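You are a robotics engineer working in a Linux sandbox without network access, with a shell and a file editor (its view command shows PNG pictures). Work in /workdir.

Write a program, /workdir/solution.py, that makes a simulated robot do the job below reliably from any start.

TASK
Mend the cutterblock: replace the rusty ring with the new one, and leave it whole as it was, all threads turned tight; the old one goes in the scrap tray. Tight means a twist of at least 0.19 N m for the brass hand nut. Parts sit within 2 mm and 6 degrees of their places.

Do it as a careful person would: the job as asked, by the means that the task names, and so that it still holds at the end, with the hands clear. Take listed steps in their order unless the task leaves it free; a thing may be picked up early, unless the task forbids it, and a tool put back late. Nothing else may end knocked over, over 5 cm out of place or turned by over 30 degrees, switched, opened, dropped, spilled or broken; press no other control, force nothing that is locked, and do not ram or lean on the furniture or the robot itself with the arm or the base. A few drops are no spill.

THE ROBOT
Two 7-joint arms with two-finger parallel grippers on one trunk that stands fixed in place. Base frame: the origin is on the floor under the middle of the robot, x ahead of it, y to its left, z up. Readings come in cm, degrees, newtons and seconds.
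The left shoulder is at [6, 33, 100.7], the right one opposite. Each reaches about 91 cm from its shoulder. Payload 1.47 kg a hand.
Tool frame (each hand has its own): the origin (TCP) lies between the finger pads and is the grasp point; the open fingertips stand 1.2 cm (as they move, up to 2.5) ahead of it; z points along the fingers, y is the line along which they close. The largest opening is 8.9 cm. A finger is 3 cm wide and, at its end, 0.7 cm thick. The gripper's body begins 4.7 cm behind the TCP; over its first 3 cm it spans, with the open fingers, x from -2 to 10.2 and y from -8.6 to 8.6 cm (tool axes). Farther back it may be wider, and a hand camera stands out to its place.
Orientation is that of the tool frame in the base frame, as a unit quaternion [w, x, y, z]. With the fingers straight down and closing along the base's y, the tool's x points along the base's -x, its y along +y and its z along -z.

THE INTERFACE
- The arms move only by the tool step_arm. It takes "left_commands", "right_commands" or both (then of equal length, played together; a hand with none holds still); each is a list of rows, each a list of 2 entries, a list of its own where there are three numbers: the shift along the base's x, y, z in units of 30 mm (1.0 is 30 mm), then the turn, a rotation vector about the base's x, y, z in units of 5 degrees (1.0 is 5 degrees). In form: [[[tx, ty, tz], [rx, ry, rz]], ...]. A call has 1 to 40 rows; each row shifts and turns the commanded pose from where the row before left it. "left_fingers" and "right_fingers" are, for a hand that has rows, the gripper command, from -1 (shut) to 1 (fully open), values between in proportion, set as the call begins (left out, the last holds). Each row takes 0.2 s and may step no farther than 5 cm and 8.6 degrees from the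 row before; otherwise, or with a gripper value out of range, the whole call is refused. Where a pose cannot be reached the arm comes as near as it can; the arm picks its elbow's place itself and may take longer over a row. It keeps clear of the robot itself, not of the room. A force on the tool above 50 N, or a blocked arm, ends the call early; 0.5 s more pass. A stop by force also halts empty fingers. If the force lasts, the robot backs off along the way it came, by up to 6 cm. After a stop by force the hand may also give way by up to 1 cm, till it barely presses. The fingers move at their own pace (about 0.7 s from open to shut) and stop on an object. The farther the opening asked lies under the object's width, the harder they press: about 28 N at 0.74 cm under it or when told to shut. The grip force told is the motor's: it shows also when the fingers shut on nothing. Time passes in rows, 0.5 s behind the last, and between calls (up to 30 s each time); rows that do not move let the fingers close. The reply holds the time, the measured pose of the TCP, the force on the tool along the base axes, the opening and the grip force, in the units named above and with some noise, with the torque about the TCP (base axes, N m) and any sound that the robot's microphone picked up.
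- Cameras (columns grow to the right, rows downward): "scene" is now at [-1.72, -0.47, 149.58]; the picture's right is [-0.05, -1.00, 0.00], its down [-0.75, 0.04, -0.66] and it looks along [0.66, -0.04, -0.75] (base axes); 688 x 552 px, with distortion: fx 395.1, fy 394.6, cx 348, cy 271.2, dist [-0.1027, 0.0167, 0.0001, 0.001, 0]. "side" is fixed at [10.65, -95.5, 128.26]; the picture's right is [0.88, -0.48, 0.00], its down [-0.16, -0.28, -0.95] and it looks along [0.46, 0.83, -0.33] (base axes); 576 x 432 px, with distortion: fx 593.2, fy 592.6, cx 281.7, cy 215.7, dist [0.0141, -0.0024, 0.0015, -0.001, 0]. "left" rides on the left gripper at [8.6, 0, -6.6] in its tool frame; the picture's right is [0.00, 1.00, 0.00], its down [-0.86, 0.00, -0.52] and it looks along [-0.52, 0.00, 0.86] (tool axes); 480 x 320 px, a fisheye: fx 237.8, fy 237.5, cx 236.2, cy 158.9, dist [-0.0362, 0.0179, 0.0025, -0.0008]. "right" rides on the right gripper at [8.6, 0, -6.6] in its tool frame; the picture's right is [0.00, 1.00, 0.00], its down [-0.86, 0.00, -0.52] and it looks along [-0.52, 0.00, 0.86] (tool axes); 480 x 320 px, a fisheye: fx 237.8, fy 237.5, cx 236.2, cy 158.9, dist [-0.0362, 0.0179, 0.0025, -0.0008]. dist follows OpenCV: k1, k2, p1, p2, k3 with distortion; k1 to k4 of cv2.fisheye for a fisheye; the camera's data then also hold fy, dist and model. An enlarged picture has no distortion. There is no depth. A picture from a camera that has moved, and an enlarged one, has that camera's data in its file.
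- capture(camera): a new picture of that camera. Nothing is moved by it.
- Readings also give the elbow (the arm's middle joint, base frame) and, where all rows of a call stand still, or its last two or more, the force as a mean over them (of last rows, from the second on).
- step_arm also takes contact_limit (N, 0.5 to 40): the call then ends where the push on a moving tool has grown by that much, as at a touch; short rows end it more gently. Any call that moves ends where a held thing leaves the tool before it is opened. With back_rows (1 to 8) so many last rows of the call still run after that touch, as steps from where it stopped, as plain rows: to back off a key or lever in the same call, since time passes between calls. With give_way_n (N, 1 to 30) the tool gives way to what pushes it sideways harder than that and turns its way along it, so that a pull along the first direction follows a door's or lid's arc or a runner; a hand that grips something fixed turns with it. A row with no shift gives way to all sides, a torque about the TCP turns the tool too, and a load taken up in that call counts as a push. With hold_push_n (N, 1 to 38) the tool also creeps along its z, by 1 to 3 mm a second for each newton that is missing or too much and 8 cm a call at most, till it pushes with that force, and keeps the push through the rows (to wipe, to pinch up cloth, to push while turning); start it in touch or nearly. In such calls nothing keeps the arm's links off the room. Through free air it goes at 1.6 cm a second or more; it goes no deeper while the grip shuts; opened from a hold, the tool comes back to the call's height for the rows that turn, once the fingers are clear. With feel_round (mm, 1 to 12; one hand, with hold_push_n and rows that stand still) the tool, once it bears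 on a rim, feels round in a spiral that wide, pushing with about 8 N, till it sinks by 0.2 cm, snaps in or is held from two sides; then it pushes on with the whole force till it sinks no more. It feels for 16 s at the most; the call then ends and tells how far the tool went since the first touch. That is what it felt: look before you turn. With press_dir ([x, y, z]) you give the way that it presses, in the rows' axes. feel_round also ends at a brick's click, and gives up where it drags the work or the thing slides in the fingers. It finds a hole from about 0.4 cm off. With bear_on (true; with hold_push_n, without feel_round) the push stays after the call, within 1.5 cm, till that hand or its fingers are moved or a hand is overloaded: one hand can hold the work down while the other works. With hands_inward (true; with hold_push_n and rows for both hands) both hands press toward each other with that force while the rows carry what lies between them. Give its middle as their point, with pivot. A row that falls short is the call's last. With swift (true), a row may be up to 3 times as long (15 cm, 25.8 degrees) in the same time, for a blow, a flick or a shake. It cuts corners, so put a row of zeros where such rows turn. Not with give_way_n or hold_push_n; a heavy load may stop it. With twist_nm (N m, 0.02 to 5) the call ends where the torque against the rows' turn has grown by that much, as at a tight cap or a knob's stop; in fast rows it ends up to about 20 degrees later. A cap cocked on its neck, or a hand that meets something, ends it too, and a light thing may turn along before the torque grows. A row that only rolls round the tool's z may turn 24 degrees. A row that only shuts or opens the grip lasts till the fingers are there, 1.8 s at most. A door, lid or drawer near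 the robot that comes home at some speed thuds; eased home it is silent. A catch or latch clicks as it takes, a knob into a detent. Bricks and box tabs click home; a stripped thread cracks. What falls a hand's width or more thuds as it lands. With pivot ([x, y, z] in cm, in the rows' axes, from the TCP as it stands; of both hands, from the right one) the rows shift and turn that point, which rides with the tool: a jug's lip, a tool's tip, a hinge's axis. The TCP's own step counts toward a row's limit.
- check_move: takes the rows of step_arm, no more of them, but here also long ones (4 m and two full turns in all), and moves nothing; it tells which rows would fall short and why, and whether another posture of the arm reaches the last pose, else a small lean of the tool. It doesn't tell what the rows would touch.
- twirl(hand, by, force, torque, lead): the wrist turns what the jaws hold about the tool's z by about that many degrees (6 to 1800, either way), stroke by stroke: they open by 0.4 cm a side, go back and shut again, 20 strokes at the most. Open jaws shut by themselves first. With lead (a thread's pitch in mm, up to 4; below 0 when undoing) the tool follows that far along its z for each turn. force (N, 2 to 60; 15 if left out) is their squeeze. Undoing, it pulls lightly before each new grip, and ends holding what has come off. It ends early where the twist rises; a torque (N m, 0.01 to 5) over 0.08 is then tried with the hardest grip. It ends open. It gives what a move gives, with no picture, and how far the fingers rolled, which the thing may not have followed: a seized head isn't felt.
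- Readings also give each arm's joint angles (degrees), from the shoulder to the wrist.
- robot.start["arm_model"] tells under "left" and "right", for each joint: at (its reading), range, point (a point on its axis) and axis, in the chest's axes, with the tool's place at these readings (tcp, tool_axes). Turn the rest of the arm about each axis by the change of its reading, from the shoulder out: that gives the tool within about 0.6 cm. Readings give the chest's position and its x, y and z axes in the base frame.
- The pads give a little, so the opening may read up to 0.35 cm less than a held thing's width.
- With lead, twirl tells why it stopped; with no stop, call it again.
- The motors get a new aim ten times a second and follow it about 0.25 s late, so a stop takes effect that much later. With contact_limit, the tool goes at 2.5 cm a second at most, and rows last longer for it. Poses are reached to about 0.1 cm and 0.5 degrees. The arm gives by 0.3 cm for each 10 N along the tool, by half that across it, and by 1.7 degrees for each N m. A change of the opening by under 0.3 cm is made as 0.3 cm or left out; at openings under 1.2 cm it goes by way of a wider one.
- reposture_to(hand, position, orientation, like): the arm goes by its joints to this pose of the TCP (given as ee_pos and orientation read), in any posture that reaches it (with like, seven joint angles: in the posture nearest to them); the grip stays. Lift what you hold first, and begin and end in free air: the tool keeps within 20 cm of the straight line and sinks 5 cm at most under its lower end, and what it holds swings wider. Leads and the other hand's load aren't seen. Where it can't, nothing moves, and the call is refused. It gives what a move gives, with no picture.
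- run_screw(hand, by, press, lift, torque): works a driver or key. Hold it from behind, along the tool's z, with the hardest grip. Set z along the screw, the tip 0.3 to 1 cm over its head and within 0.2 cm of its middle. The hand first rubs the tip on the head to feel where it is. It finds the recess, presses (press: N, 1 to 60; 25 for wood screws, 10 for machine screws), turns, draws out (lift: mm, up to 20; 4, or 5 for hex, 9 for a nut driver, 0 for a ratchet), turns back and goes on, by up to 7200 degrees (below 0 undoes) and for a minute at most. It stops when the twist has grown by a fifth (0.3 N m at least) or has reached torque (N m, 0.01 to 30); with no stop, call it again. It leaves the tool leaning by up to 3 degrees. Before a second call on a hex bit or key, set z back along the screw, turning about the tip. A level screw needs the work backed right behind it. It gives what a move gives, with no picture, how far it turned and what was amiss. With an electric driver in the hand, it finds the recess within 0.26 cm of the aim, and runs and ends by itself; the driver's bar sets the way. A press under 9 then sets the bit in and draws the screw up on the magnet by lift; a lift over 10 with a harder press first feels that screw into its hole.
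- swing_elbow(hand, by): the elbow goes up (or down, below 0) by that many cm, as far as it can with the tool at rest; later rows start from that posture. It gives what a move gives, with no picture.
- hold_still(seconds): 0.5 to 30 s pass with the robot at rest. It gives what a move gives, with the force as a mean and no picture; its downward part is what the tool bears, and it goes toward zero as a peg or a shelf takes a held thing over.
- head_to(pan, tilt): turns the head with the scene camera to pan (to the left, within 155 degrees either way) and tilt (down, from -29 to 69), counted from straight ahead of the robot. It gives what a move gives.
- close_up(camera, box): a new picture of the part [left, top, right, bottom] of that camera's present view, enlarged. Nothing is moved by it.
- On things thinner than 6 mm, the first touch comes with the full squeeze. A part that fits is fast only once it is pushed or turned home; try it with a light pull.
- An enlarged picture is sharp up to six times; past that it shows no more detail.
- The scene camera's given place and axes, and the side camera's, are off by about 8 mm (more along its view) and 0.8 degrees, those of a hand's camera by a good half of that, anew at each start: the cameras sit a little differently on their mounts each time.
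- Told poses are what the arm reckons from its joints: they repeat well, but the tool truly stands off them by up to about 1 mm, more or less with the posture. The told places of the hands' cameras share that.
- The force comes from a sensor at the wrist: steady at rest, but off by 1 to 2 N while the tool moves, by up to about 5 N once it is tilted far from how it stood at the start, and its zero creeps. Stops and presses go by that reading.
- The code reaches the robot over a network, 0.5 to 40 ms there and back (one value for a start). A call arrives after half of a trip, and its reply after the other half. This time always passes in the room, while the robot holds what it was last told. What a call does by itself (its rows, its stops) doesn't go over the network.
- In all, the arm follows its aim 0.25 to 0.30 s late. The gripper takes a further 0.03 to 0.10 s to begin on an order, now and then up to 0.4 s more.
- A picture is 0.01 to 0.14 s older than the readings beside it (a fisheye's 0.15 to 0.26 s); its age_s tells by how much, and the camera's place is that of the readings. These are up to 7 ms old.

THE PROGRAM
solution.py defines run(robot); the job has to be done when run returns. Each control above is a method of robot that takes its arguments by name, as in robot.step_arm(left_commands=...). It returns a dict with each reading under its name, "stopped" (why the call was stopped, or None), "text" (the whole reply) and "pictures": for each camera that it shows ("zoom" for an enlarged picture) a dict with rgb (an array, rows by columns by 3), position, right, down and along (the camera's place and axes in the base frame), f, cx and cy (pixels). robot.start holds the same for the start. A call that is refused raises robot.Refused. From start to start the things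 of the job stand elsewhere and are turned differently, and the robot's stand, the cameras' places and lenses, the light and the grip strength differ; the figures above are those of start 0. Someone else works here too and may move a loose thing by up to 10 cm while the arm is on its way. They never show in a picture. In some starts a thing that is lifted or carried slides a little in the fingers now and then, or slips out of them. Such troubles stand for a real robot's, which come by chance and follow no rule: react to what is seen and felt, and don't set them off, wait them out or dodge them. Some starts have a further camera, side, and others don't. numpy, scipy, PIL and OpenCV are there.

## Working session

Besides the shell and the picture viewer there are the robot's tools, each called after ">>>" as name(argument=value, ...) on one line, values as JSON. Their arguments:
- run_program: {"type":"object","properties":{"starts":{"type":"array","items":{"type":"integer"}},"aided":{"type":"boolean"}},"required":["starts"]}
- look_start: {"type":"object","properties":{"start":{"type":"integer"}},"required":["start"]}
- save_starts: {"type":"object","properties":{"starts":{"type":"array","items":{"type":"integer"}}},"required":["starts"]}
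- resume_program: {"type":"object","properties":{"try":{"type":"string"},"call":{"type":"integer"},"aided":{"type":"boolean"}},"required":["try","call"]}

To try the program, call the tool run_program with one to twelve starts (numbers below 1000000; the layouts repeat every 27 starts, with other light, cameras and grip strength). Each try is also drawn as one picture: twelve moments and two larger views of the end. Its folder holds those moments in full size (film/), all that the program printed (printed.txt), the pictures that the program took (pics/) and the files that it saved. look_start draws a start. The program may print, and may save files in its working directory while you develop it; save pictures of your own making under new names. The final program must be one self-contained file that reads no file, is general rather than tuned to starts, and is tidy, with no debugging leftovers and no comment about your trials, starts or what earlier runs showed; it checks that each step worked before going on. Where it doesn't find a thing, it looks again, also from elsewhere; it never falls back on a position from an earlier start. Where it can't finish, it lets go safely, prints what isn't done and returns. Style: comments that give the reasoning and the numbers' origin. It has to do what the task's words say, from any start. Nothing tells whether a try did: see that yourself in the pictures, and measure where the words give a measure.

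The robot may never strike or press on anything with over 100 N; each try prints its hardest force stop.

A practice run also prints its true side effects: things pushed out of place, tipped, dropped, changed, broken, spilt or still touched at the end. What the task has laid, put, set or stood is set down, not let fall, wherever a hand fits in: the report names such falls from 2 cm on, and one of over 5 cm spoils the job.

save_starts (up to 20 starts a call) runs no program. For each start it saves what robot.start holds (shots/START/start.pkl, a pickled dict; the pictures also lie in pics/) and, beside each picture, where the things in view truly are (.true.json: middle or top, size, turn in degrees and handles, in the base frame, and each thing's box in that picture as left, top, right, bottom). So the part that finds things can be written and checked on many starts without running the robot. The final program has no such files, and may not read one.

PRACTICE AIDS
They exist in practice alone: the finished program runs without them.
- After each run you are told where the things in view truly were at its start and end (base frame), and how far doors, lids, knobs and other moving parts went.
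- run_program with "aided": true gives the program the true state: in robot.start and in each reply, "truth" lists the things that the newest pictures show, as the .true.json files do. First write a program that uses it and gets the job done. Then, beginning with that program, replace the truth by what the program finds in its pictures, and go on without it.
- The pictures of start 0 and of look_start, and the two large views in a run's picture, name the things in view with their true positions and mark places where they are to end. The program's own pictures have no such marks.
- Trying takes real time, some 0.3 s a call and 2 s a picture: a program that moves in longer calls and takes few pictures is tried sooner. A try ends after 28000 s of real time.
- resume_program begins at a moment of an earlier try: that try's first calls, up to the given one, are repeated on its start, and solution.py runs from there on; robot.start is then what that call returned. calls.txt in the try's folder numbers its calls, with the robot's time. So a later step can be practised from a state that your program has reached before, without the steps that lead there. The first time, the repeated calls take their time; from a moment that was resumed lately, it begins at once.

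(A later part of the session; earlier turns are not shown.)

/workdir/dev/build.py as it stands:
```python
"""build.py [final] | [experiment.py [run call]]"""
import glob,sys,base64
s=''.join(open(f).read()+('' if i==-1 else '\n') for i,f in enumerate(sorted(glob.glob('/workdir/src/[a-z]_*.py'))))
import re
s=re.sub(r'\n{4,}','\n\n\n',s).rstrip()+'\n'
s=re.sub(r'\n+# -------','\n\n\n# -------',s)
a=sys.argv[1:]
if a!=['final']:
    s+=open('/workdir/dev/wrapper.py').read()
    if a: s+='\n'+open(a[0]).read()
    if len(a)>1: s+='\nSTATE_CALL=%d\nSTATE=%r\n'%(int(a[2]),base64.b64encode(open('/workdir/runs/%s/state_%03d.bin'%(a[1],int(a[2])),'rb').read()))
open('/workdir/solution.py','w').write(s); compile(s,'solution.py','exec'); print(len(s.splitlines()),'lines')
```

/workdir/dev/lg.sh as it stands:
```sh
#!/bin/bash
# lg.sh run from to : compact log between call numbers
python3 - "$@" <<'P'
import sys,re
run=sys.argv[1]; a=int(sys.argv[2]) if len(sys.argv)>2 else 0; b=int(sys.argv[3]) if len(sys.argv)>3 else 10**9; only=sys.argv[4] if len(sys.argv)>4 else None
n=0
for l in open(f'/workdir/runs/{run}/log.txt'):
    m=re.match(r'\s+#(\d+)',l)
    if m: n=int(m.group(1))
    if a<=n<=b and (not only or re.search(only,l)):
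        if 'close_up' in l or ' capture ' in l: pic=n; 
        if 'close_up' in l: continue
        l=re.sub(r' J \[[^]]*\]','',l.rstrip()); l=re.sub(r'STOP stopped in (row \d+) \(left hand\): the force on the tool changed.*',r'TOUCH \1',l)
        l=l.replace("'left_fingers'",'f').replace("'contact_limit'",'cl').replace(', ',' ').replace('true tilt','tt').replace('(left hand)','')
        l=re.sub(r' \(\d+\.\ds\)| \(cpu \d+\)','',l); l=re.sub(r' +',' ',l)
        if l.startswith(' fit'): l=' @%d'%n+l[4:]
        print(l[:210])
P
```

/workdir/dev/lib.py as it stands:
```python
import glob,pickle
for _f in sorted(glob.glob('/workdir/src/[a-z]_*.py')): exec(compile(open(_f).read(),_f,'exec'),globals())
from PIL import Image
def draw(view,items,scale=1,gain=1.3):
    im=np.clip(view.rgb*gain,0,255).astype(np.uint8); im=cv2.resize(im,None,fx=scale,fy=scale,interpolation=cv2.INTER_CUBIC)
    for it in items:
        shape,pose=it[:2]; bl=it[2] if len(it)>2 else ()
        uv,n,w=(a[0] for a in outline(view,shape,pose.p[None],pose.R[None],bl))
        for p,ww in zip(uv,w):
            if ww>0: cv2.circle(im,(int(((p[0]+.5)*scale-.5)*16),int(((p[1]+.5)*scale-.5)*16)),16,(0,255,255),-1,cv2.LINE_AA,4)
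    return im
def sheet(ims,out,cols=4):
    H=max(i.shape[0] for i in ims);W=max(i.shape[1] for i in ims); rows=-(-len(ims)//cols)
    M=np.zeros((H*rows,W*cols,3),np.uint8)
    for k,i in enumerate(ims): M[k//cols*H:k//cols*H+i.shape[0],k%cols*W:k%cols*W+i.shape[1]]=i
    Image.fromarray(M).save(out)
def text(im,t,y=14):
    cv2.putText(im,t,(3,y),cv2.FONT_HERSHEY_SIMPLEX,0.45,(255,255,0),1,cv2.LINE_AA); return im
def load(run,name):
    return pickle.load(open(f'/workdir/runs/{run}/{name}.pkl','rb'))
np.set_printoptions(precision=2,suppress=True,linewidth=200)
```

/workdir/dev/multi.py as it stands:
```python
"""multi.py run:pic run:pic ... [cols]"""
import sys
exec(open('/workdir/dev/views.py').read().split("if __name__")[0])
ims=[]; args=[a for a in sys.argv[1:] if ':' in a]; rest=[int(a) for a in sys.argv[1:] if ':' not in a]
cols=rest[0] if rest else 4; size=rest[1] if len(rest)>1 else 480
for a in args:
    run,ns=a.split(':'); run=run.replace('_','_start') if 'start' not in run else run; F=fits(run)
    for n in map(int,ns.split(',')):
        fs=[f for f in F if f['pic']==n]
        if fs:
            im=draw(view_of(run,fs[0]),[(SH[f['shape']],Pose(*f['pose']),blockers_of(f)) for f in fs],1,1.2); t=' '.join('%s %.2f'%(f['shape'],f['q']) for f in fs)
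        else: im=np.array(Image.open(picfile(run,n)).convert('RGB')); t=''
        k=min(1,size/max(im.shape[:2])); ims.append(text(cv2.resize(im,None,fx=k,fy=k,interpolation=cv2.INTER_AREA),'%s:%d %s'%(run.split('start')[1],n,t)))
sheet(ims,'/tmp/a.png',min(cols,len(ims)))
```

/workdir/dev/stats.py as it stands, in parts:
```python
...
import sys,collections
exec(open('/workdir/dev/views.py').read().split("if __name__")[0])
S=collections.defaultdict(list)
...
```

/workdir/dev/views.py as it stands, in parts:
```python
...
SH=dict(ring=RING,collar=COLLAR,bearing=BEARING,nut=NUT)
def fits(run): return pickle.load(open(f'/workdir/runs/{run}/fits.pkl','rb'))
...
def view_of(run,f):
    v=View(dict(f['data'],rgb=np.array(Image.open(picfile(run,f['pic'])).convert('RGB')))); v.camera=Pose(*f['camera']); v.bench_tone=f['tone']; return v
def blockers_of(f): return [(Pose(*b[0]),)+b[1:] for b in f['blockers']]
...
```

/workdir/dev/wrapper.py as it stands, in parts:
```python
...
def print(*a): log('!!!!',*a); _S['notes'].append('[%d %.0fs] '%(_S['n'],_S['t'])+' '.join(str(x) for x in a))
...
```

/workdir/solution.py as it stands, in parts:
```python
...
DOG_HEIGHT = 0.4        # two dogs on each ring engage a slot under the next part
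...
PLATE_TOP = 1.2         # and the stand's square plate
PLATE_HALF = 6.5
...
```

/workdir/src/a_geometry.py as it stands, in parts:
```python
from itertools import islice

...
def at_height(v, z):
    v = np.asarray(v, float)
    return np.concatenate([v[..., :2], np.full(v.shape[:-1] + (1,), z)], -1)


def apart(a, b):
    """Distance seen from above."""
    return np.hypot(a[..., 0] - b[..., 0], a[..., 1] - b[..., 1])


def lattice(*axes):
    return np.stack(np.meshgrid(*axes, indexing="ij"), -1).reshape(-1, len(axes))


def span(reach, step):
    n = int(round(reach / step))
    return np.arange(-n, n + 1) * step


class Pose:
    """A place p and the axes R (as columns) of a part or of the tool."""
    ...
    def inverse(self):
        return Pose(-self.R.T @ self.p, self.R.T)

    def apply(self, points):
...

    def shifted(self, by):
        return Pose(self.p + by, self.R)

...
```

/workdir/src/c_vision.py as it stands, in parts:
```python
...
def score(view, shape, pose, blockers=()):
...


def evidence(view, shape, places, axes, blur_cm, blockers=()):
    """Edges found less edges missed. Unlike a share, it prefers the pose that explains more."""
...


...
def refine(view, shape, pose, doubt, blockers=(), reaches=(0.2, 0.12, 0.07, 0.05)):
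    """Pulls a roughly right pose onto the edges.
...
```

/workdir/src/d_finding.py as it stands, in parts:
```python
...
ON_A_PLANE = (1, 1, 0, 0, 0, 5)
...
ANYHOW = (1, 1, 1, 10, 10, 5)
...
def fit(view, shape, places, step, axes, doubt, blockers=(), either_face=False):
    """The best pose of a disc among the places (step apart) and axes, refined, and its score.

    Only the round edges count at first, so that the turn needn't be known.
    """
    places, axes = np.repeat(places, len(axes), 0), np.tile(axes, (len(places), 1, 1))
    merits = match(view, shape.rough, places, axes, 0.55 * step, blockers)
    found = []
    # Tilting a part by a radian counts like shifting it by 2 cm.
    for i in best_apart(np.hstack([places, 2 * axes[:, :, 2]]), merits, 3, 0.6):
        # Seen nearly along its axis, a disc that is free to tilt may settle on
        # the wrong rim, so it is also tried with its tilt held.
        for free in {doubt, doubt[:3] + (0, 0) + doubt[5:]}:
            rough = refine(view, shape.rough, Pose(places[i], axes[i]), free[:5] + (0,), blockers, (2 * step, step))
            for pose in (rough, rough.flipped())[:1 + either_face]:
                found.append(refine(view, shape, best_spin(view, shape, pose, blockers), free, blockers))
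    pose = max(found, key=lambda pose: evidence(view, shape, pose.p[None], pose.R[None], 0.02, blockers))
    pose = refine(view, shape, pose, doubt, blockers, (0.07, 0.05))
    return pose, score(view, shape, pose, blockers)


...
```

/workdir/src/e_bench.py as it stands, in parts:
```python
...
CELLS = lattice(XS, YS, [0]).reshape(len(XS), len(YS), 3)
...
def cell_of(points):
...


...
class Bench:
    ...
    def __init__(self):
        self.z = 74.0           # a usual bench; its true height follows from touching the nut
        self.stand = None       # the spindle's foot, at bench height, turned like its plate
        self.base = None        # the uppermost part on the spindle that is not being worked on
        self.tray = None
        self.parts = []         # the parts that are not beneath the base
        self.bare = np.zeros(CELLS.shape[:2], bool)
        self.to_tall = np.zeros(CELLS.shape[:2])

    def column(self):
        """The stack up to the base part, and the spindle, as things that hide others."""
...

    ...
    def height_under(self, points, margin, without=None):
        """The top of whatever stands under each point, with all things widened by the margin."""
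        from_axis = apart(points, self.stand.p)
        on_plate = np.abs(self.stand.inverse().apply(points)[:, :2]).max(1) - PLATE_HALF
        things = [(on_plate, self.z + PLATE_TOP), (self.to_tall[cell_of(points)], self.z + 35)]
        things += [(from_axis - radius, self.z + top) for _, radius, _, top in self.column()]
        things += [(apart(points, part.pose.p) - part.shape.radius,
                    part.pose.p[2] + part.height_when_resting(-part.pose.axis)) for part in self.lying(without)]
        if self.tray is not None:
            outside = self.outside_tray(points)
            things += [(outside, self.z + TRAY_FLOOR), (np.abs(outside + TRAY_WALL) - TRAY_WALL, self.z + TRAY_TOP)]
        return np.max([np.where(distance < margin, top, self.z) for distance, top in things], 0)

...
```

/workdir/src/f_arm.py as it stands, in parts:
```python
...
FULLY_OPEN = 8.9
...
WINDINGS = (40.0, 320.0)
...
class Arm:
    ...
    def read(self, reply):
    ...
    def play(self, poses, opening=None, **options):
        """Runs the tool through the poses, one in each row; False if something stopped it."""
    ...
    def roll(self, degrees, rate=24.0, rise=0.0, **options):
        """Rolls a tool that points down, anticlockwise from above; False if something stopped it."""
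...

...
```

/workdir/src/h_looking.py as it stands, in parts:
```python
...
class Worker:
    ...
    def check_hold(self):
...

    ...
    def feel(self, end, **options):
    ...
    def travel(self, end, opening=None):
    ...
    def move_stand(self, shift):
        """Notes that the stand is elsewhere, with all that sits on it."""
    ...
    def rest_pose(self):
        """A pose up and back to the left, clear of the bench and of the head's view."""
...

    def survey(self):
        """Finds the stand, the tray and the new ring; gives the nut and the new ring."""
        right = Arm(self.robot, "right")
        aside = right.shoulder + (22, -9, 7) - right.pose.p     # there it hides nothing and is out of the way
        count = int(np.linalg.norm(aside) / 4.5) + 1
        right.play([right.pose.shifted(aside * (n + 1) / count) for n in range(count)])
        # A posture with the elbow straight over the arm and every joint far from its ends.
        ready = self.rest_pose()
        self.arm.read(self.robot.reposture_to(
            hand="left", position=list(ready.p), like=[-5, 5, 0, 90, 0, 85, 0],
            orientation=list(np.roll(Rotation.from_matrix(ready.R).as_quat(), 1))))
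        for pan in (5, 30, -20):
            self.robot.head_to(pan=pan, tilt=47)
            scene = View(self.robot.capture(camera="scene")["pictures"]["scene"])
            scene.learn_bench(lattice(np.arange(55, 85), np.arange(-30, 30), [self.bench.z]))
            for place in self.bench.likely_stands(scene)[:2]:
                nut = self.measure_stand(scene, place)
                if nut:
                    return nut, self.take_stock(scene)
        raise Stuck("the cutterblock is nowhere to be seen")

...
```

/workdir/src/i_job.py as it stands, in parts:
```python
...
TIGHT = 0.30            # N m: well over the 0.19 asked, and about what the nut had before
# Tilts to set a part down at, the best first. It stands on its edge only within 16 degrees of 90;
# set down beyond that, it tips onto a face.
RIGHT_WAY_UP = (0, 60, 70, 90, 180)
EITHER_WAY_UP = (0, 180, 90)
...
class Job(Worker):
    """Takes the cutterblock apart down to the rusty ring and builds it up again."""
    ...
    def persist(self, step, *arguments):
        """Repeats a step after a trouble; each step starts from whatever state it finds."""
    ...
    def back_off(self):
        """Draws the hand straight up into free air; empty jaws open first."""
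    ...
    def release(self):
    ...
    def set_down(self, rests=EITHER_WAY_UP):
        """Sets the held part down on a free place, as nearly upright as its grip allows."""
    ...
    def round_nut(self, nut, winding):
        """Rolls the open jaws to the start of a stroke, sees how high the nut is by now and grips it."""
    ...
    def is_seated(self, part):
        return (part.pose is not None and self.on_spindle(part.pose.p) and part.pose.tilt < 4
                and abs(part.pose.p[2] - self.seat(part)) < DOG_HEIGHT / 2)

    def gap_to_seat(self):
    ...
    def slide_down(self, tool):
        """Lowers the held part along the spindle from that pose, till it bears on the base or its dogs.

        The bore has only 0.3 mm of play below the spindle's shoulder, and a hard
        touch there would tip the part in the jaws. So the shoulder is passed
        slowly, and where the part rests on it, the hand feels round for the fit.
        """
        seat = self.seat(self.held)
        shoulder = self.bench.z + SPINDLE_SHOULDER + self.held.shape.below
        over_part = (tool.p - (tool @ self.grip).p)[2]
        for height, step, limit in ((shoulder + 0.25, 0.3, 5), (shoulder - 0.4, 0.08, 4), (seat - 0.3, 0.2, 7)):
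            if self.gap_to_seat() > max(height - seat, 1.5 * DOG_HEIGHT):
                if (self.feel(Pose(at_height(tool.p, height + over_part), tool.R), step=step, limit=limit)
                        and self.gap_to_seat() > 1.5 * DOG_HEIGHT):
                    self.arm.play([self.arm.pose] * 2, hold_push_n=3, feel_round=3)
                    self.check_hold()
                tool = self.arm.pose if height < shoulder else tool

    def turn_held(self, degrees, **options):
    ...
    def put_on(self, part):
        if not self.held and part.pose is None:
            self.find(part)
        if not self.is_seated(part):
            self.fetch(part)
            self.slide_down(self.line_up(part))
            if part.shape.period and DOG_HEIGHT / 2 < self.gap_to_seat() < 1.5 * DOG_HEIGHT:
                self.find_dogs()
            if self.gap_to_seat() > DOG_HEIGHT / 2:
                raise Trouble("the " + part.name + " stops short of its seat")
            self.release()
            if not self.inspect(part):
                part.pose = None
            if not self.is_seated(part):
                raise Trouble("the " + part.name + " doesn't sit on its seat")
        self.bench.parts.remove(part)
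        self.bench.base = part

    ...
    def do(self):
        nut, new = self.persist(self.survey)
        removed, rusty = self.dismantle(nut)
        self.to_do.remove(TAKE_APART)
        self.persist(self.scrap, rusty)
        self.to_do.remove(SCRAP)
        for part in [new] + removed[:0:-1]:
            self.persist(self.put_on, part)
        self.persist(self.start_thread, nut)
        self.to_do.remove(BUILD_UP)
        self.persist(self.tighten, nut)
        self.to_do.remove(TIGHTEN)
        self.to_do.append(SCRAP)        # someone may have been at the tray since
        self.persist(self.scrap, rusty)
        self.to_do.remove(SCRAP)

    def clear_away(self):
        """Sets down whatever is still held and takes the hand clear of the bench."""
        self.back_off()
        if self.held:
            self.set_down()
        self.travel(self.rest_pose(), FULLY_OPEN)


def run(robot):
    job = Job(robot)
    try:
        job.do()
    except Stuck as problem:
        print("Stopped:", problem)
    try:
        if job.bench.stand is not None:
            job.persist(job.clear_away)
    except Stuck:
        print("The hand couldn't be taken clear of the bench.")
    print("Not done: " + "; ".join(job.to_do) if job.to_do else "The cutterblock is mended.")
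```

```bash
cd /workdir && sed -i 's/RIGHT_WAY_UP = (0, 60, 70, 90, 180)/RIGHT_WAY_UP = (0, 30, 60, 70, 90, 180)/' src/i_job.py && cat > dev/e_moved.py <<'P'
def experiment(job):
    rusty,=job.args
    L={p.name:p for p in job.bench.parts}
    job.bench.tray=job.bench.tray.shifted(np.array([4,-7,0]))
    job.move_stand(np.array([-3,4.,0]))
    job.persist(job.scrap,rusty)
    L['new ring'].pose=L['new ring'].pose.shifted(np.array([6,-6.,0]))
    job.persist(job.put_on,L['new ring'])
    job.move_stand(np.array([-3,5.,0]))
    job.persist(job.put_on,L['ring'])
    L['collar'].pose=L['collar'].pose.shifted(np.array([1.5,1.,0]))
    job.persist(job.put_on,L['collar']); job.persist(job.put_on,L['bearing'])
    job.persist(job.start_thread,L['nut']); job.move_stand(np.array([0.,0,0])); job.persist(job.tighten,L['nut']); job.persist(job.scrap,rusty); job.persist(job.clear_away)
P
grep -B1 -E "^SCRAP" runs/019_start1/log.txt | grep state; python3 dev/build.py dev/e_moved.py 019_start1 160
```

```text
== state 161
== state 339Traceback (most recent call last):
  File "/workdir/dev/build.py", line 11, in <module>
    if len(a)>1: s+='\nSTATE_CALL=%d\nSTATE=%r\n'%(int(a[2]),base64.b64encode(open('/workdir/runs/%s/state_%03d.bin'%(a[1],int(a[2])),'rb').read()))
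                                                                              ~~~~^^^^^^^^^^^^^^^^^^^^^^^^^^^^^^^^^^^^^^^^^^^^^^^^^^^^^^^^^
FileNotFoundError: [Errno 2] No such file or directory: '/workdir/runs/019_start1/state_160.bin'
```

```bash
cd /workdir && python3 dev/build.py dev/e_moved.py 019_start1 161
```

```text
1968 lines
```

>>> resume_program(try="019_start1", call=161, aided=true)

```text
start 1: the program ran to its end; ended at 649 s after 251 calls; force stops 0; side effects: none; picture: runs/025_start1/film.png
truly, at the start (base frame, cm): ring middle [69.5, 12.0, 77.1], turned -70.0 degrees; ring middle [69.5, 12.0, 78.5], turned -50.0 degrees; ring middle [69.5, 12.0, 79.9], turned -30.0 degrees; ring middle [69.5, 12.0, 81.3], turned -10.0 degrees; ring middle [57.1, 7.3, 74.9], turned 83.0 degrees; ring middle [69.5, 12.0, 84.1], turned 30.0 degrees; top collar middle [69.5, 12.0, 85.2], turned 50.0 degrees; guide bearing middle [69.5, 12.0, 86.5], turned -90.0 degrees; brass hand nut middle [69.5, 12.0, 88.1], turned -90.0 degrees; rusty ring middle [69.5, 12.0, 82.7], turned 10.0 degrees; scrap tray top [59.3, -9.2, 74.4], turned -118.0 degrees; scrap tray middle [59.3, -9.2, 75.2], turned -118.0 degrees
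truly, at the end (base frame, cm): ring middle [69.5, 12.0, 77.1], turned -69.0 degrees; ring middle [69.5, 12.0, 78.5], turned -49.0 degrees; ring middle [69.5, 12.0, 79.9], turned -28.0 degrees; ring middle [69.5, 12.0, 81.3], turned -7.0 degrees; ring middle [69.5, 12.0, 82.7], turned 12.0 degrees; ring middle [69.5, 12.0, 84.1], turned 31.0 degrees; top collar middle [69.5, 12.0, 85.2], turned 51.0 degrees; guide bearing middle [69.5, 12.0, 86.5], turned -93.0 degrees; brass hand nut middle [69.5, 12.0, 88.2], turned 8.0 degrees; rusty ring middle [59.6, -9.1, 75.3], turned -78.0 degrees; scrap tray top [59.3, -9.2, 74.4], turned -118.0 degrees; grooved post middle [58.5, -60.5, 82.3], turned -90.0 degrees; setting stand middle [69.5, 12.0, 81.2], turned -90.0 degrees
[217 317s] Trying again: the ring wasn't seen on the spindle
[224 328s] Trying again: the ring wasn't seen on the spindle
[263 385s] Trying again: the new ring wasn't seen on the spindle
calls 412 robot 649 s real 652 s cpu 34 s
```

```bash
cd /workdir && dev/lg.sh 025_start1 161 275 | cut -c1-150 | grep -E "@|^(PUT|SET|START|TIGH|FIND|SCR|PICK)|!!!|----|STOP|TOUCH" | head -70
```

```text
 @165_box q 1.00 [59.62 -9.12 73.97] yaw 62 [([59.3 -9.2 74.4] -118.0)]
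PICK rusty ring 0 True
 @169 inspect ring q 0.12 [67.01 17.68 83.01] yaw 72.5 tilt 17.1 | err [-2.54 5.65 0.51] yaw 42.5 tt 0 rusty ring
 @172 find_stand ring q 0.68 [69.6 12.1 82.47] yaw 30.1 tilt 0.0 | err [ 0.1 0.1 -0.03] yaw 0.1 tt 0 rusty ring
 @176 inspect ring q 0.83 [69.5 12.07 82.46] yaw 30.1 tilt 0.3 | err [-0. 0.06 -0.04] yaw 0.1 tt 0 rusty ring
 @187 measure_grip ring q 0.86 [59.48 -9.05 79.44] yaw -58.3 tilt 0.2 | err [-0.02 0.05 -0.06] yaw -0.3 tt 0 rusty ring
 #189 278s 17 {cl: 5} [59.73 -9.1 76.82] F [0.0 -0.3 -1.0] T [0.03 -0.03 0.0] w 5.8 TOUCH row 10
 @193 inspect ring q 0.84 [59.56 -9.08 75.05] yaw -58.2 tilt 0.3 | err [-0.04 0.02 -0.05] yaw -0.2 tt 0 rusty ring
PUT_ON new ring
PICK new ring 0 False
 @197 inspect ring q 0.08 [62.06 1.63 75.82] yaw 1.4 tilt 173.0 | err [ 4.97 -5.64 0.72] yaw 78.4 tt 0 ring
FIND new ring
 @202 examine ring q 0.90 [57.23 7.32 74.67] yaw 103.5 tilt 1.2 | err [ 0.13 0.02 -0.03] yaw 0.5 tt 0 ring
 @206 inspect ring q 0.88 [57.09 7.3 74.66] yaw 103.3 tilt 0.2 | err [-0.01 -0. -0.04] yaw 0.3 tt 0 ring
 @214 measure_grip ring q 0.89 [69.45 12.2 90.05] yaw 20.1 tilt 0.6 | err [-0.05 0.1 -0.05] yaw 0.1 tt 1 ring
 @214 measure_base ring q 0.42 [69.25 12.03 81.07] yaw 9.2 tilt 0.0 | err [-0.25 0.03 -0.03] yaw -0.8 tt 0 ring
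 @217 find_stand ring q 0.63 [69.52 12.08 81.07] yaw 9.7 tilt 0.0 | err [ 0.02 0.08 -0.03] yaw -0.3 tt 0 ring
!!!! Trying again: the ring wasn't seen on the spindle
PUT_ON new ring
 @221 measure_grip ring q 0.90 [69.51 12. 90.23] yaw 20.4 tilt 0.3 | err [ 0.01 -0. -0.07] yaw 0.4 tt 0 ring
 @221 measure_base ring q 0.39 [69.25 11.99 81.07] yaw 9.3 tilt 0.0 | err [-0.25 -0.01 -0.03] yaw -0.7 tt 0 ring
 @224 find_stand ring q 0.65 [69.55 12.06 81.07] yaw 9.8 tilt 0.0 | err [ 0.05 0.06 -0.03] yaw -0.2 tt 0 ring
!!!! Trying again: the ring wasn't seen on the spindle
PUT_ON new ring
 @228 measure_grip ring q 0.89 [69.64 12. 90.13] yaw 19.8 tilt 0.2 | err [-0.06 0.1 -0.07] yaw -0.2 tt 0 ring
 @228 measure_base ring q 0.81 [69.53 12.04 81.07] yaw 9.9 tilt 0.0 | err [ 0.03 0.04 -0.03] yaw -0.1 tt 0 ring
 @231 measure_grip ring q 0.91 [69.54 12.13 90.17] yaw 29.7 tilt 0.2 | err [-0.06 0.03 -0.03] yaw -0.3 tt 0 ring
 @231 measure_base ring q 0.81 [69.53 12.05 81.07] yaw 10.0 tilt 0.0 | err [ 0.03 0.05 -0.03] yaw 0.0 tt 0 ring
 @239 inspect ring q 0.81 [69.51 12.04 82.43] yaw 30.3 tilt 0.2 | err [ 0.01 0.04 -0.07] yaw 0.3 tt 0 ring
PUT_ON ring
PICK ring 0 False
 @243 inspect ring q 0.00 [55.38 19.66 75.16] yaw -40.6 tilt 177.2 | err [-0.03 9.77 0.06] yaw -85.6 tt 0 ring
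FIND ring
 @248 examine ring q 0.85 [55.54 9.94 74.73] yaw 45.4 tilt 0.3 | err [0.14 0.04 0.03] yaw 0.4 tt 0 ring
 @252 inspect ring q 0.91 [55.35 9.92 74.67] yaw 45.4 tilt 0.4 | err [-0.06 0.03 -0.03] yaw 0.4 tt 0 ring
 @260 measure_grip ring q 0.85 [66.45 17.15 90.15] yaw 50.7 tilt 0.1 | err [-0.05 0.05 -0.05] yaw -0.3 tt 0 ring
 @260 measure_base ring q 0.09 [65.9 16.27 82.47] yaw -165.6 tilt 0.0 | err [-3.6 4.27 -0.03] yaw -15.6 tt 0 ring
 @263 find_stand ring q 0.67 [69.55 12.07 82.47] yaw 29.7 tilt 0.0 | err [ 0.05 0.07 -0.03] yaw -0.3 tt 0 ring
!!!! Trying again: the new ring wasn't seen on the spindle
PUT_ON ring
 @267 measure_grip ring q 0.85 [69.56 12.1 90.17] yaw 50.4 tilt 0.2 | err [ 0.06 0.1 -0.03] yaw 0.4 tt 1 ring
 @267 measure_base ring q 0.80 [69.58 12.04 82.47] yaw 29.9 tilt 0.0 | err [ 0.08 0.04 -0.03] yaw -0.1 tt 0 ring
 #270 397s 8 {cl: 4} [69.5 11.99 89.24] F [0.1 0.1 -2.2] T [-0.03 0.04 -0.02] w 5.71 TOUCH row 8
 @275 inspect ring q 0.83 [69.47 12.08 83.86] yaw 50.7 tilt 0.3 | err [-0.03 0.08 -0.04] yaw -0.3 tt 0 ring
PUT_ON collar
PICK collar 0 False
```

```bash
cd /workdir && python3 dev/multi.py 025_1:214,228 2 700; cat dev/views.py | head -30
```

```text
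"""views.py run [pic numbers...] : the program's pictures with the fitted outlines"""
import sys,os,json
exec(open('/workdir/dev/lib.py').read())
SH=dict(ring=RING,collar=COLLAR,bearing=BEARING,nut=NUT)
def fits(run): return pickle.load(open(f'/workdir/runs/{run}/fits.pkl','rb'))
def picfile(run,n):
    order=eval(open(f'/workdir/runs/{run}/order.txt').read())
    files=sorted((f for f in glob.glob(f'/workdir/runs/{run}/pics/*.png') if not os.path.basename(f).startswith('000_')),key=lambda f:int(os.path.basename(f).split('_')[0]))
    return files[len(files)-len(order)+order.index(n)]
def view_of(run,f):
    v=View(dict(f['data'],rgb=np.array(Image.open(picfile(run,f['pic'])).convert('RGB')))); v.camera=Pose(*f['camera']); v.bench_tone=f['tone']; return v
def blockers_of(f): return [(Pose(*b[0]),)+b[1:] for b in f['blockers']]
if __name__=='__main__':
    run=sys.argv[1]; F=fits(run); ims=[]
    nums=[int(a) for a in sys.argv[2:]] or sorted({f['pic'] for f in F})
    for n in nums:
        fs=[f for f in F if f['pic']==n]
        if fs:
            im=draw(view_of(run,fs[0]),[(SH[f['shape']],Pose(*f['pose']),blockers_of(f)) for f in fs],1,1.2)
            t='%d '%n+' '.join('%s %.2f'%(f['shape'],f['q']) for f in fs)
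        else: im=np.array(Image.open(picfile(run,n)).convert('RGB')); t=str(n)
        k=min(1,(480 if len(nums)<=12 else 320)/max(im.shape[:2])); ims.append(text(cv2.resize(im,None,fx=k,fy=k,interpolation=cv2.INTER_AREA),t))
    sheet(ims,'/tmp/a.png',min(len(ims),4 if len(nums)<=12 else 6))
```

View /tmp/a.png

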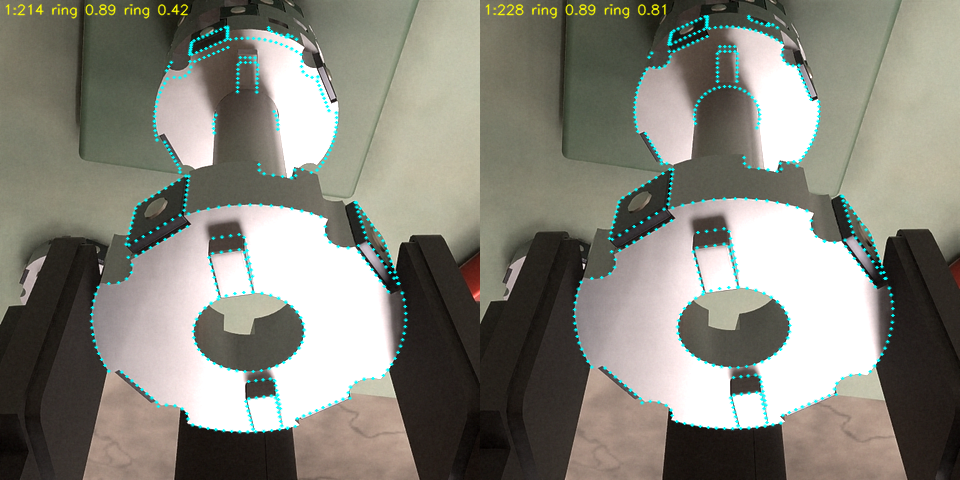

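```bash
cd /workdir && python3 - <<'P'
def sub(f,old,new):
    s=open(f).read(); assert s.count(old)==1,(f,old); open(f,'w').write(s.replace(old,new))
sub('src/d_finding.py','''    pose = refine(view, shape, pose, doubt, blockers, (0.07, 0.05))
''','''    # With the turn known, all edges can tell whether it has settled on a neighbouring rim.
    near = pose.p + lattice(span(0.4, 0.08), span(0.4, 0.08), [0])
    merits = evidence(view, shape, near, np.tile(pose.R, (len(near), 1, 1)), 0.04, blockers)
    pose = refine(view, shape, Pose(near[merits.argmax()], pose.R), doubt, blockers, (0.07, 0.05))
''')
P
cat > /tmp/t.py <<'P'
exec(open('/workdir/dev/views.py').read().split("if __name__")[0])
import collections
D=collections.defaultdict(list)
for run in ['025_start1','019_start12','019_start5','019_start2','019_start14']:
    for f in fits(run):
        if f['q']<0.35 or f['who'] not in('measure_base','measure_grip','inspect') or not f['truth']: continue
        v=view_of(run,f); shape=SH[f['shape']]; pose=Pose(*f['pose']); bl=blockers_of(f); doubt=ON_A_PLANE if f['who']=='measure_base' else ANYHOW
        q0=score(v,shape,pose,bl)
        near = pose.p + lattice(span(0.4, 0.08), span(0.4, 0.08), [0])
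        merits = evidence(v, shape, near, np.tile(pose.R, (len(near), 1, 1)), 0.04, bl)
        p2 = refine(v, shape, Pose(near[merits.argmax()], pose.R), doubt, bl, (0.07, 0.05)); q=score(v,shape,p2,bl)
        d=np.linalg.norm(p2.p-pose.p); D[f['who'],f['shape']].append((f['q'],q0,q,d))
        if d>0.04: print(run,f['pic'],f['who'],f['shape'],'%.2f -> %.2f'%(q0,q),p2.p-pose.p,'err',p2.p-f['truth']['centre'])
for k,v in D.items(): v=np.array(v); print(k,len(v),'min',v.min(0),'med',np.median(v,0))
P
python3 /tmp/t.py
```

```text
025_start1 214 measure_base ring 0.42 -> 0.82 [0.27 0.02 0.  ] err [ 0.03  0.05 -0.23]
025_start1 221 measure_base ring 0.39 -> 0.81 [0.27 0.04 0.  ] err [ 0.02  0.03 -0.23]
025_start1 279 inspect collar 0.36 -> 0.38 [0.01 0.09 0.01] err [ 0.32  0.53 -0.71]
('inspect', 'ring') 34 min [0.7 0.7 0.7 0. ] med [0.83 0.83 0.83 0.  ]
('measure_grip', 'ring') 29 min [0.7 0.7 0.7 0. ] med [0.85 0.85 0.85 0.  ]
('measure_base', 'ring') 33 min [0.39 0.39 0.67 0.  ] med [0.79 0.79 0.8  0.  ]
('inspect', 'collar') 14 min [0.36 0.36 0.38 0.  ] med [0.91 0.91 0.91 0.  ]
('measure_grip', 'collar') 18 min [0.82 0.82 0.82 0.  ] med [0.9 0.9 0.9 0. ]
('inspect', 'bearing') 13 min [0.94 0.94 0.94 0.  ] med [0.96 0.96 0.96 0.  ]
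('measure_grip', 'bearing') 8 min [0.93 0.93 0.93 0.  ] med [0.95 0.95 0.95 0.  ]
('measure_base', 'collar') 4 min [0.76 0.76 0.76 0.  ] med [0.79 0.79 0.79 0.  ]
('inspect', 'nut') 65 min [0.88 0.88 0.88 0.  ] med [0.96 0.96 0.96 0.  ]
('measure_grip', 'nut') 8 min [0.89 0.89 0.89 0.  ] med [0.93 0.93 0.93 0.  ]
('measure_base', 'bearing') 4 min [0.96 0.96 0.96 0.  ] med [0.97 0.97 0.97 0.  ]
```

```bash
cd /workdir && python3 - <<'P'
def sub(f,old,new):
    s=open(f).read(); assert s.count(old)==1,(f,old); open(f,'w').write(s.replace(old,new))
J='src/i_job.py'; H='src/h_looking.py'; E='src/e_bench.py'
sub(J,'''            if self.gap_to_seat() > max(height - seat, 1.5 * DOG_HEIGHT):
                if (self.feel(Pose(at_height(tool.p, height + over_part), tool.R), step=step, limit=limit)
                        and self.gap_to_seat() > 1.5 * DOG_HEIGHT):
                    self.arm.play([self.arm.pose] * 2, hold_push_n=3, feel_round=3)
                    self.check_hold()
                tool = self.arm.pose if height < shoulder else tool
''','''            if self.gap_to_seat() < max(height - seat, ON_THE_DOGS):
                continue
            touched = self.feel(Pose(at_height(tool.p, height + over_part), tool.R), step=step, limit=limit)
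            if touched and self.gap_to_seat() > ON_THE_DOGS:
                self.arm.play([self.arm.pose] * 2, hold_push_n=3, feel_round=3)
                self.check_hold()
                tool = self.arm.pose
''')
s=open(J).read()
s=s.replace('DOG_HEIGHT / 2 < self.gap_to_seat() < 1.5 * DOG_HEIGHT','SEATED < self.gap_to_seat() < ON_THE_DOGS').replace('DOG_HEIGHT / 2','SEATED')
s=s.replace('''# Tilts to set''','''# A part is down in its place, or rests on the dogs, when it is less than this above its place.
SEATED, ON_THE_DOGS = 0.5 * DOG_HEIGHT, 1.5 * DOG_HEIGHT
# Tilts to set''')
a=s.index('    def clear_away')
s=s[:a]+'''    def clear_away(self):
        """Sets down whatever is still held and takes the hand clear of the bench."""
        self.back_off()
        if self.held:
            self.set_down()
        self.travel(self.rest_pose(), FULLY_OPEN)

    def let_go(self):
        """The last resort: a part that is still held is lowered where it is, till it rests on something."""
        if self.held and self.feel(Pose(at_height(self.arm.pose.p, self.bench.z), self.arm.pose.R), step=0.3):
            self.release()


def run(robot):
    job = Job(robot)
    for stage in (job.do, partial(job.persist, job.clear_away), partial(job.persist, job.let_go)):
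        try:
            stage()
        except Stuck as problem:
            print("Stopped:", problem)
    print("Not done: " + "; ".join(job.to_do) if job.to_do else "The cutterblock is mended.")
'''
s=s.replace('''        nut, new = self.persist(self.survey)
''','''        self.persist(self.get_ready)
        nut, new = self.persist(self.survey)
''')
open(J,'w').write(s)
sub('src/a_geometry.py','from itertools import islice','from functools import partial\nfrom itertools import islice')
sub(H,'''    def survey(self):
        """Finds the stand, the tray and the new ring; gives the nut and the new ring."""
        right =''','''    def get_ready(self):
        right =''')
sub(H,'''        for pan in (5, 30, -20):
''','''
    def survey(self):
        """Finds the stand, the tray and the new ring; gives the nut and the new ring."""
        for pan in (5, 30, -20):
            self.travel(self.rest_pose())
''')
sub(E,'self.to_tall = np.zeros(CELLS.shape[:2])','self.to_tall = np.full(CELLS.shape[:2], np.inf)     # how far each cell is from what may be tall')
sub(E,'''        from_axis = apart(points, self.stand.p)
        on_plate = np.abs(self.stand.inverse().apply(points)[:, :2]).max(1) - PLATE_HALF
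        things = [(on_plate, self.z + PLATE_TOP), (self.to_tall[cell_of(points)], self.z + 35)]
        things += [(from_axis - radius, self.z + top) for _, radius, _, top in self.column()]
''','''        things = [(self.to_tall[cell_of(points)], self.z + 35)]
        if self.stand is not None:
            off_plate = np.abs(self.stand.inverse().apply(points)[:, :2]).max(1) - PLATE_HALF
            things += [(off_plate, self.z + PLATE_TOP)]
            things += [(apart(points, self.stand.p) - radius, self.z + top) for _, radius, _, top in self.column()]
''')
P
cat > dev/e_break.py <<'P'
def experiment(job):
    L={p.name:p for p in job.bench.parts}; nut=L['nut']
    job.round_nut(nut,WINDINGS[0]); idle=job.arm.torque[2]; T=[]
    for i in range(14):
        job.arm.roll(1.5); T.append(round(job.arm.torque[2]-idle,2))
    print(T); job.persist(job.tighten,nut); job.persist(job.clear_away); job.let_go()
P
ls runs/025_start1 | grep state | tr '\n' ' '
```

```text
state_162.bin state_193.bin state_239.bin state_275.bin state_309.bin state_329.bin state_354.bin state_405.bin state_410.bin 
```

```bash
cd /workdir && ls && wc -l src/*.py && cat dev/build.py && cat dev/wrapper.py && cat dev/e_break.py
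```

```text
all_truth.txt
dev
pics
runs
shots
solution.py
src
start0
  128 src/a_geometry.py
  157 src/b_parts.py
  227 src/c_vision.py
  100 src/d_finding.py
  167 src/e_bench.py
  186 src/f_arm.py
  141 src/g_plans.py
  312 src/h_looking.py
  451 src/i_job.py
 1869 total
"""build.py [final] | [experiment.py [run call]]"""
import glob,sys,base64
s=''.join(open(f).read()+('' if i==-1 else '\n') for i,f in enumerate(sorted(glob.glob('/workdir/src/[a-z]_*.py'))))
import re
s=re.sub(r'\n{4,}','\n\n\n',s).rstrip()+'\n'
s=re.sub(r'\n+# -------','\n\n\n# -------',s)
a=sys.argv[1:]
if a!=['final']:
    s+=open('/workdir/dev/wrapper.py').read()
    if a: s+='\n'+open(a[0]).read()
    if len(a)>1: s+='\nSTATE_CALL=%d\nSTATE=%r\n'%(int(a[2]),base64.b64encode(open('/workdir/runs/%s/state_%03d.bin'%(a[1],int(a[2])),'rb').read()))
open('/workdir/solution.py','w').write(s); compile(s,'solution.py','exec'); print(len(s.splitlines()),'lines')

# ================= development wrapper =================
import time as _time, pickle as _pickle, traceback as _tb, builtins as _bi, base64 as _b64, zlib as _zl
_LOG=open('log.txt','w'); _S=dict(order=[],n=0,t=0,truth=None,pic=None,fits=[],job=None,cpu=0,notes=[])
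np.set_printoptions(precision=2,suppress=True,linewidth=250)
def log(*a): _bi.print(*a,file=_LOG); _LOG.flush()
def print(*a): log('!!!!',*a); _S['notes'].append('[%d %.0fs] '%(_S['n'],_S['t'])+' '.join(str(x) for x in a))
class _Robot:
    def __init__(s,r): s.r=r; s.start=r.start; s.Refused=r.Refused
    def __getattr__(s,name):
        f=getattr(s.r,name)
        def call(**k):
            _S['n']+=1
            try: rep=f(**k)
            except s.r.Refused as e:
                log(_S['n'],name,'REFUSED',e); raise
            _S['t']=rep.get('time_s',_S['t'])
            if rep.get('truth') and rep.get('pictures'): _S['truth']=rep['truth']
            if name in('capture','close_up'):
                _S['pic']=_S['n']; _S['order'].append(_S['n']); open('order.txt','w').write(repr(_S['order'])); log('   #%d'%_S['n'],name,k.get('camera'),np.round(k.get('box',[])))
            elif name=='check_move':
                if 'would fall short' in ' '.join(rep): log('   #%d check_move SHORT'%_S['n'],rep['text'][:200].replace('\n',' | '))
            elif name!='hold_still' and 'left_ee_pos' in rep:
                o={a:(round(b,2) if isinstance(b,float) else b) for a,b in k.items() if 'commands' not in a and a not in('position','orientation','like','hand')}
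                log('   #%d %.0fs'%(_S['n'],_S['t']),name if name!='step_arm' else len(k.get('left_commands',[])),o or '',rep['left_ee_pos'],'F',rep['left_ft_force'],'T',rep['left_wrist_torque'],'w',rep['left_gripper_width'],'J',[int(j) for j in rep['left_joint angles']],('STOP '+rep['stopped']) if rep['stopped'] else '',*[(a,b) for a,b in rep.items() if 'sound' in a or 'heard' in a or 'microphone' in a])
            return rep
        return call
_NAMES={id(RING):'ring',id(COLLAR):'collar',id(BEARING):'bearing',id(NUT):'nut'}
def _true(shape,pose):
    n=_NAMES[id(shape)]; T=[t for t in _S['truth'] or [] if 'centre' in t and t['name'].split()[-1]==n]
    if not T: return None
    off=pose.axis*{'ring':0.2,'nut':-0.25}.get(n,0)
    t=min(T,key=lambda t:np.linalg.norm(t['centre']-off-pose.p))
    return t,pose.p+off-t['centre'],wrap(pose.yaw+(SLOT_ANGLE if n=='ring' else 0)-t['yaw'],shape.period or 1e-3)
_fit=fit; _View=View.__init__
def _vinit(s,p,c=None): _View(s,p,c); s.number=_S['pic']
View.__init__=_vinit
def fit(v,shape,places,step,axes,doubt,blockers=(),either_face=False):
    t0=_time.process_time(); pose,q=_fit(v,shape,places,step,axes,doubt,blockers,either_face); tr=_true(shape,pose); who=_tb.extract_stack()[-2].name
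    log('      fit',who,_NAMES[id(shape)],'q %.2f'%q,pose.p,'yaw %.1f tilt %.1f'%(pose.yaw,pose.tilt),*(('| err',tr[1],'yaw %.1f'%tr[2],'true tilt',tr[0]['tilt'],tr[0]['name']) if tr else ()),'(%.1fs)'%(_time.process_time()-t0))
    tool=_S['job'].arm.pose
    _S['fits'].append(dict(pic=v.number,data={k:x for k,x in v.data.items() if k!='rgb'},camera=(v.camera.p,v.camera.R),shape=_NAMES[id(shape)],pose=(pose.p,pose.R),q=q,who=who,truth=tr and tr[0],tool=(tool.p,tool.R),tone=v.bench_tone,blockers=[((b[0].p,b[0].R),)+tuple(b[1:]) for b in blockers]))
    return pose,q
_fit_box=fit_box
def fit_box(view,shape,centre,reach,blockers=()):
    pose,q=_fit_box(view,shape,centre,reach,blockers); log('      fit_box q %.2f'%q,pose.p,'yaw %.0f'%pose.yaw,[(t.get('top'),t['yaw']) for t in _S['truth'] or [] if 'tray' in t['name'] and 'top' in t] if shape is TRAY else 'plate'); return pose,q
def _trace(cls,name):
    f=getattr(cls,name)
    def g(s,*a,**k):
        log(name.upper(),*[x.name if isinstance(x,Part) else x for x in a if isinstance(x,(Part,int,float,tuple))],'(cpu %.0f)'%_time.process_time())
        return f(s,*a,**k)
    setattr(cls,name,g)
for _n in 'survey find find_tray unscrew park pick set_down scrap put_on line_up start_thread tighten back_off'.split():
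    if hasattr(Job,_n): _trace(Job,_n)
def _dump(job):
    sh={id(RING):'RING',id(COLLAR):'COLLAR',id(BEARING):'BEARING',id(NUT):'NUT'}
    import io
    class P(_pickle.Pickler):
        def persistent_id(s,o):
            if id(o) in sh: return sh[id(o)]
            if isinstance(o,_Robot): return 'robot'
            if isinstance(o,type) and globals().get(o.__name__) is o and o.__module__==Job.__module__: return o.__name__
    b=io.BytesIO(); lens=job.eye.lens; keep=lens.log; lens.log=None; rgb=lens.rgb; lens.rgb=lens.data['rgb']=np.zeros_like(rgb)
    P(b,2).dump(job); lens.log=keep; return _zl.compress(b.getvalue())
def _undump(blob,robot):
    import io
    class U(_pickle.Unpickler):
        def persistent_load(s,i): return robot if i=='robot' else globals()[i]
    return U(io.BytesIO(_zl.decompress(blob))).load()
_persist=Job.persist
def _p(s,step,*a):
    s.args=a; open('state_%03d.bin'%_S['n'],'wb').write(_dump(s)); log('== state',_S['n']); return _persist(s,step,*a)
Job.persist=_p
_init=Job.__init__
def _i(s,r): _init(s,r); _S['job']=s
Job.__init__=_i
_run=run
def run(robot):
    t0=_time.time(); r=_Robot(robot)
    try:
        if 'STATE' in globals():
            _S['n']=STATE_CALL; job=_S['job']=_undump(_b64.b64decode(STATE),r); job.arm.rest(); experiment(job)
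        elif 'experiment' in globals(): experiment(Job(r))
        else: _run(r)
    except Exception:
        log(_tb.format_exc()); _S['notes'].append(_tb.format_exc()[-500:])
    _pickle.dump(_S['fits'],open('fits.pkl','wb'))
    for n in _S['notes']: _bi.print(n[:500])
    _bi.print('calls',_S['n'],'robot %.0f s real %.0f s cpu %.0f s'%(_S['t'],_time.time()-t0,_time.process_time()))
def experiment(job):
    L={p.name:p for p in job.bench.parts}; nut=L['nut']
    job.round_nut(nut,WINDINGS[0]); idle=job.arm.torque[2]; T=[]
    for i in range(14):
        job.arm.roll(1.5); T.append(round(job.arm.torque[2]-idle,2))
    print(T); job.persist(job.tighten,nut); job.persist(job.clear_away); job.let_go()
```

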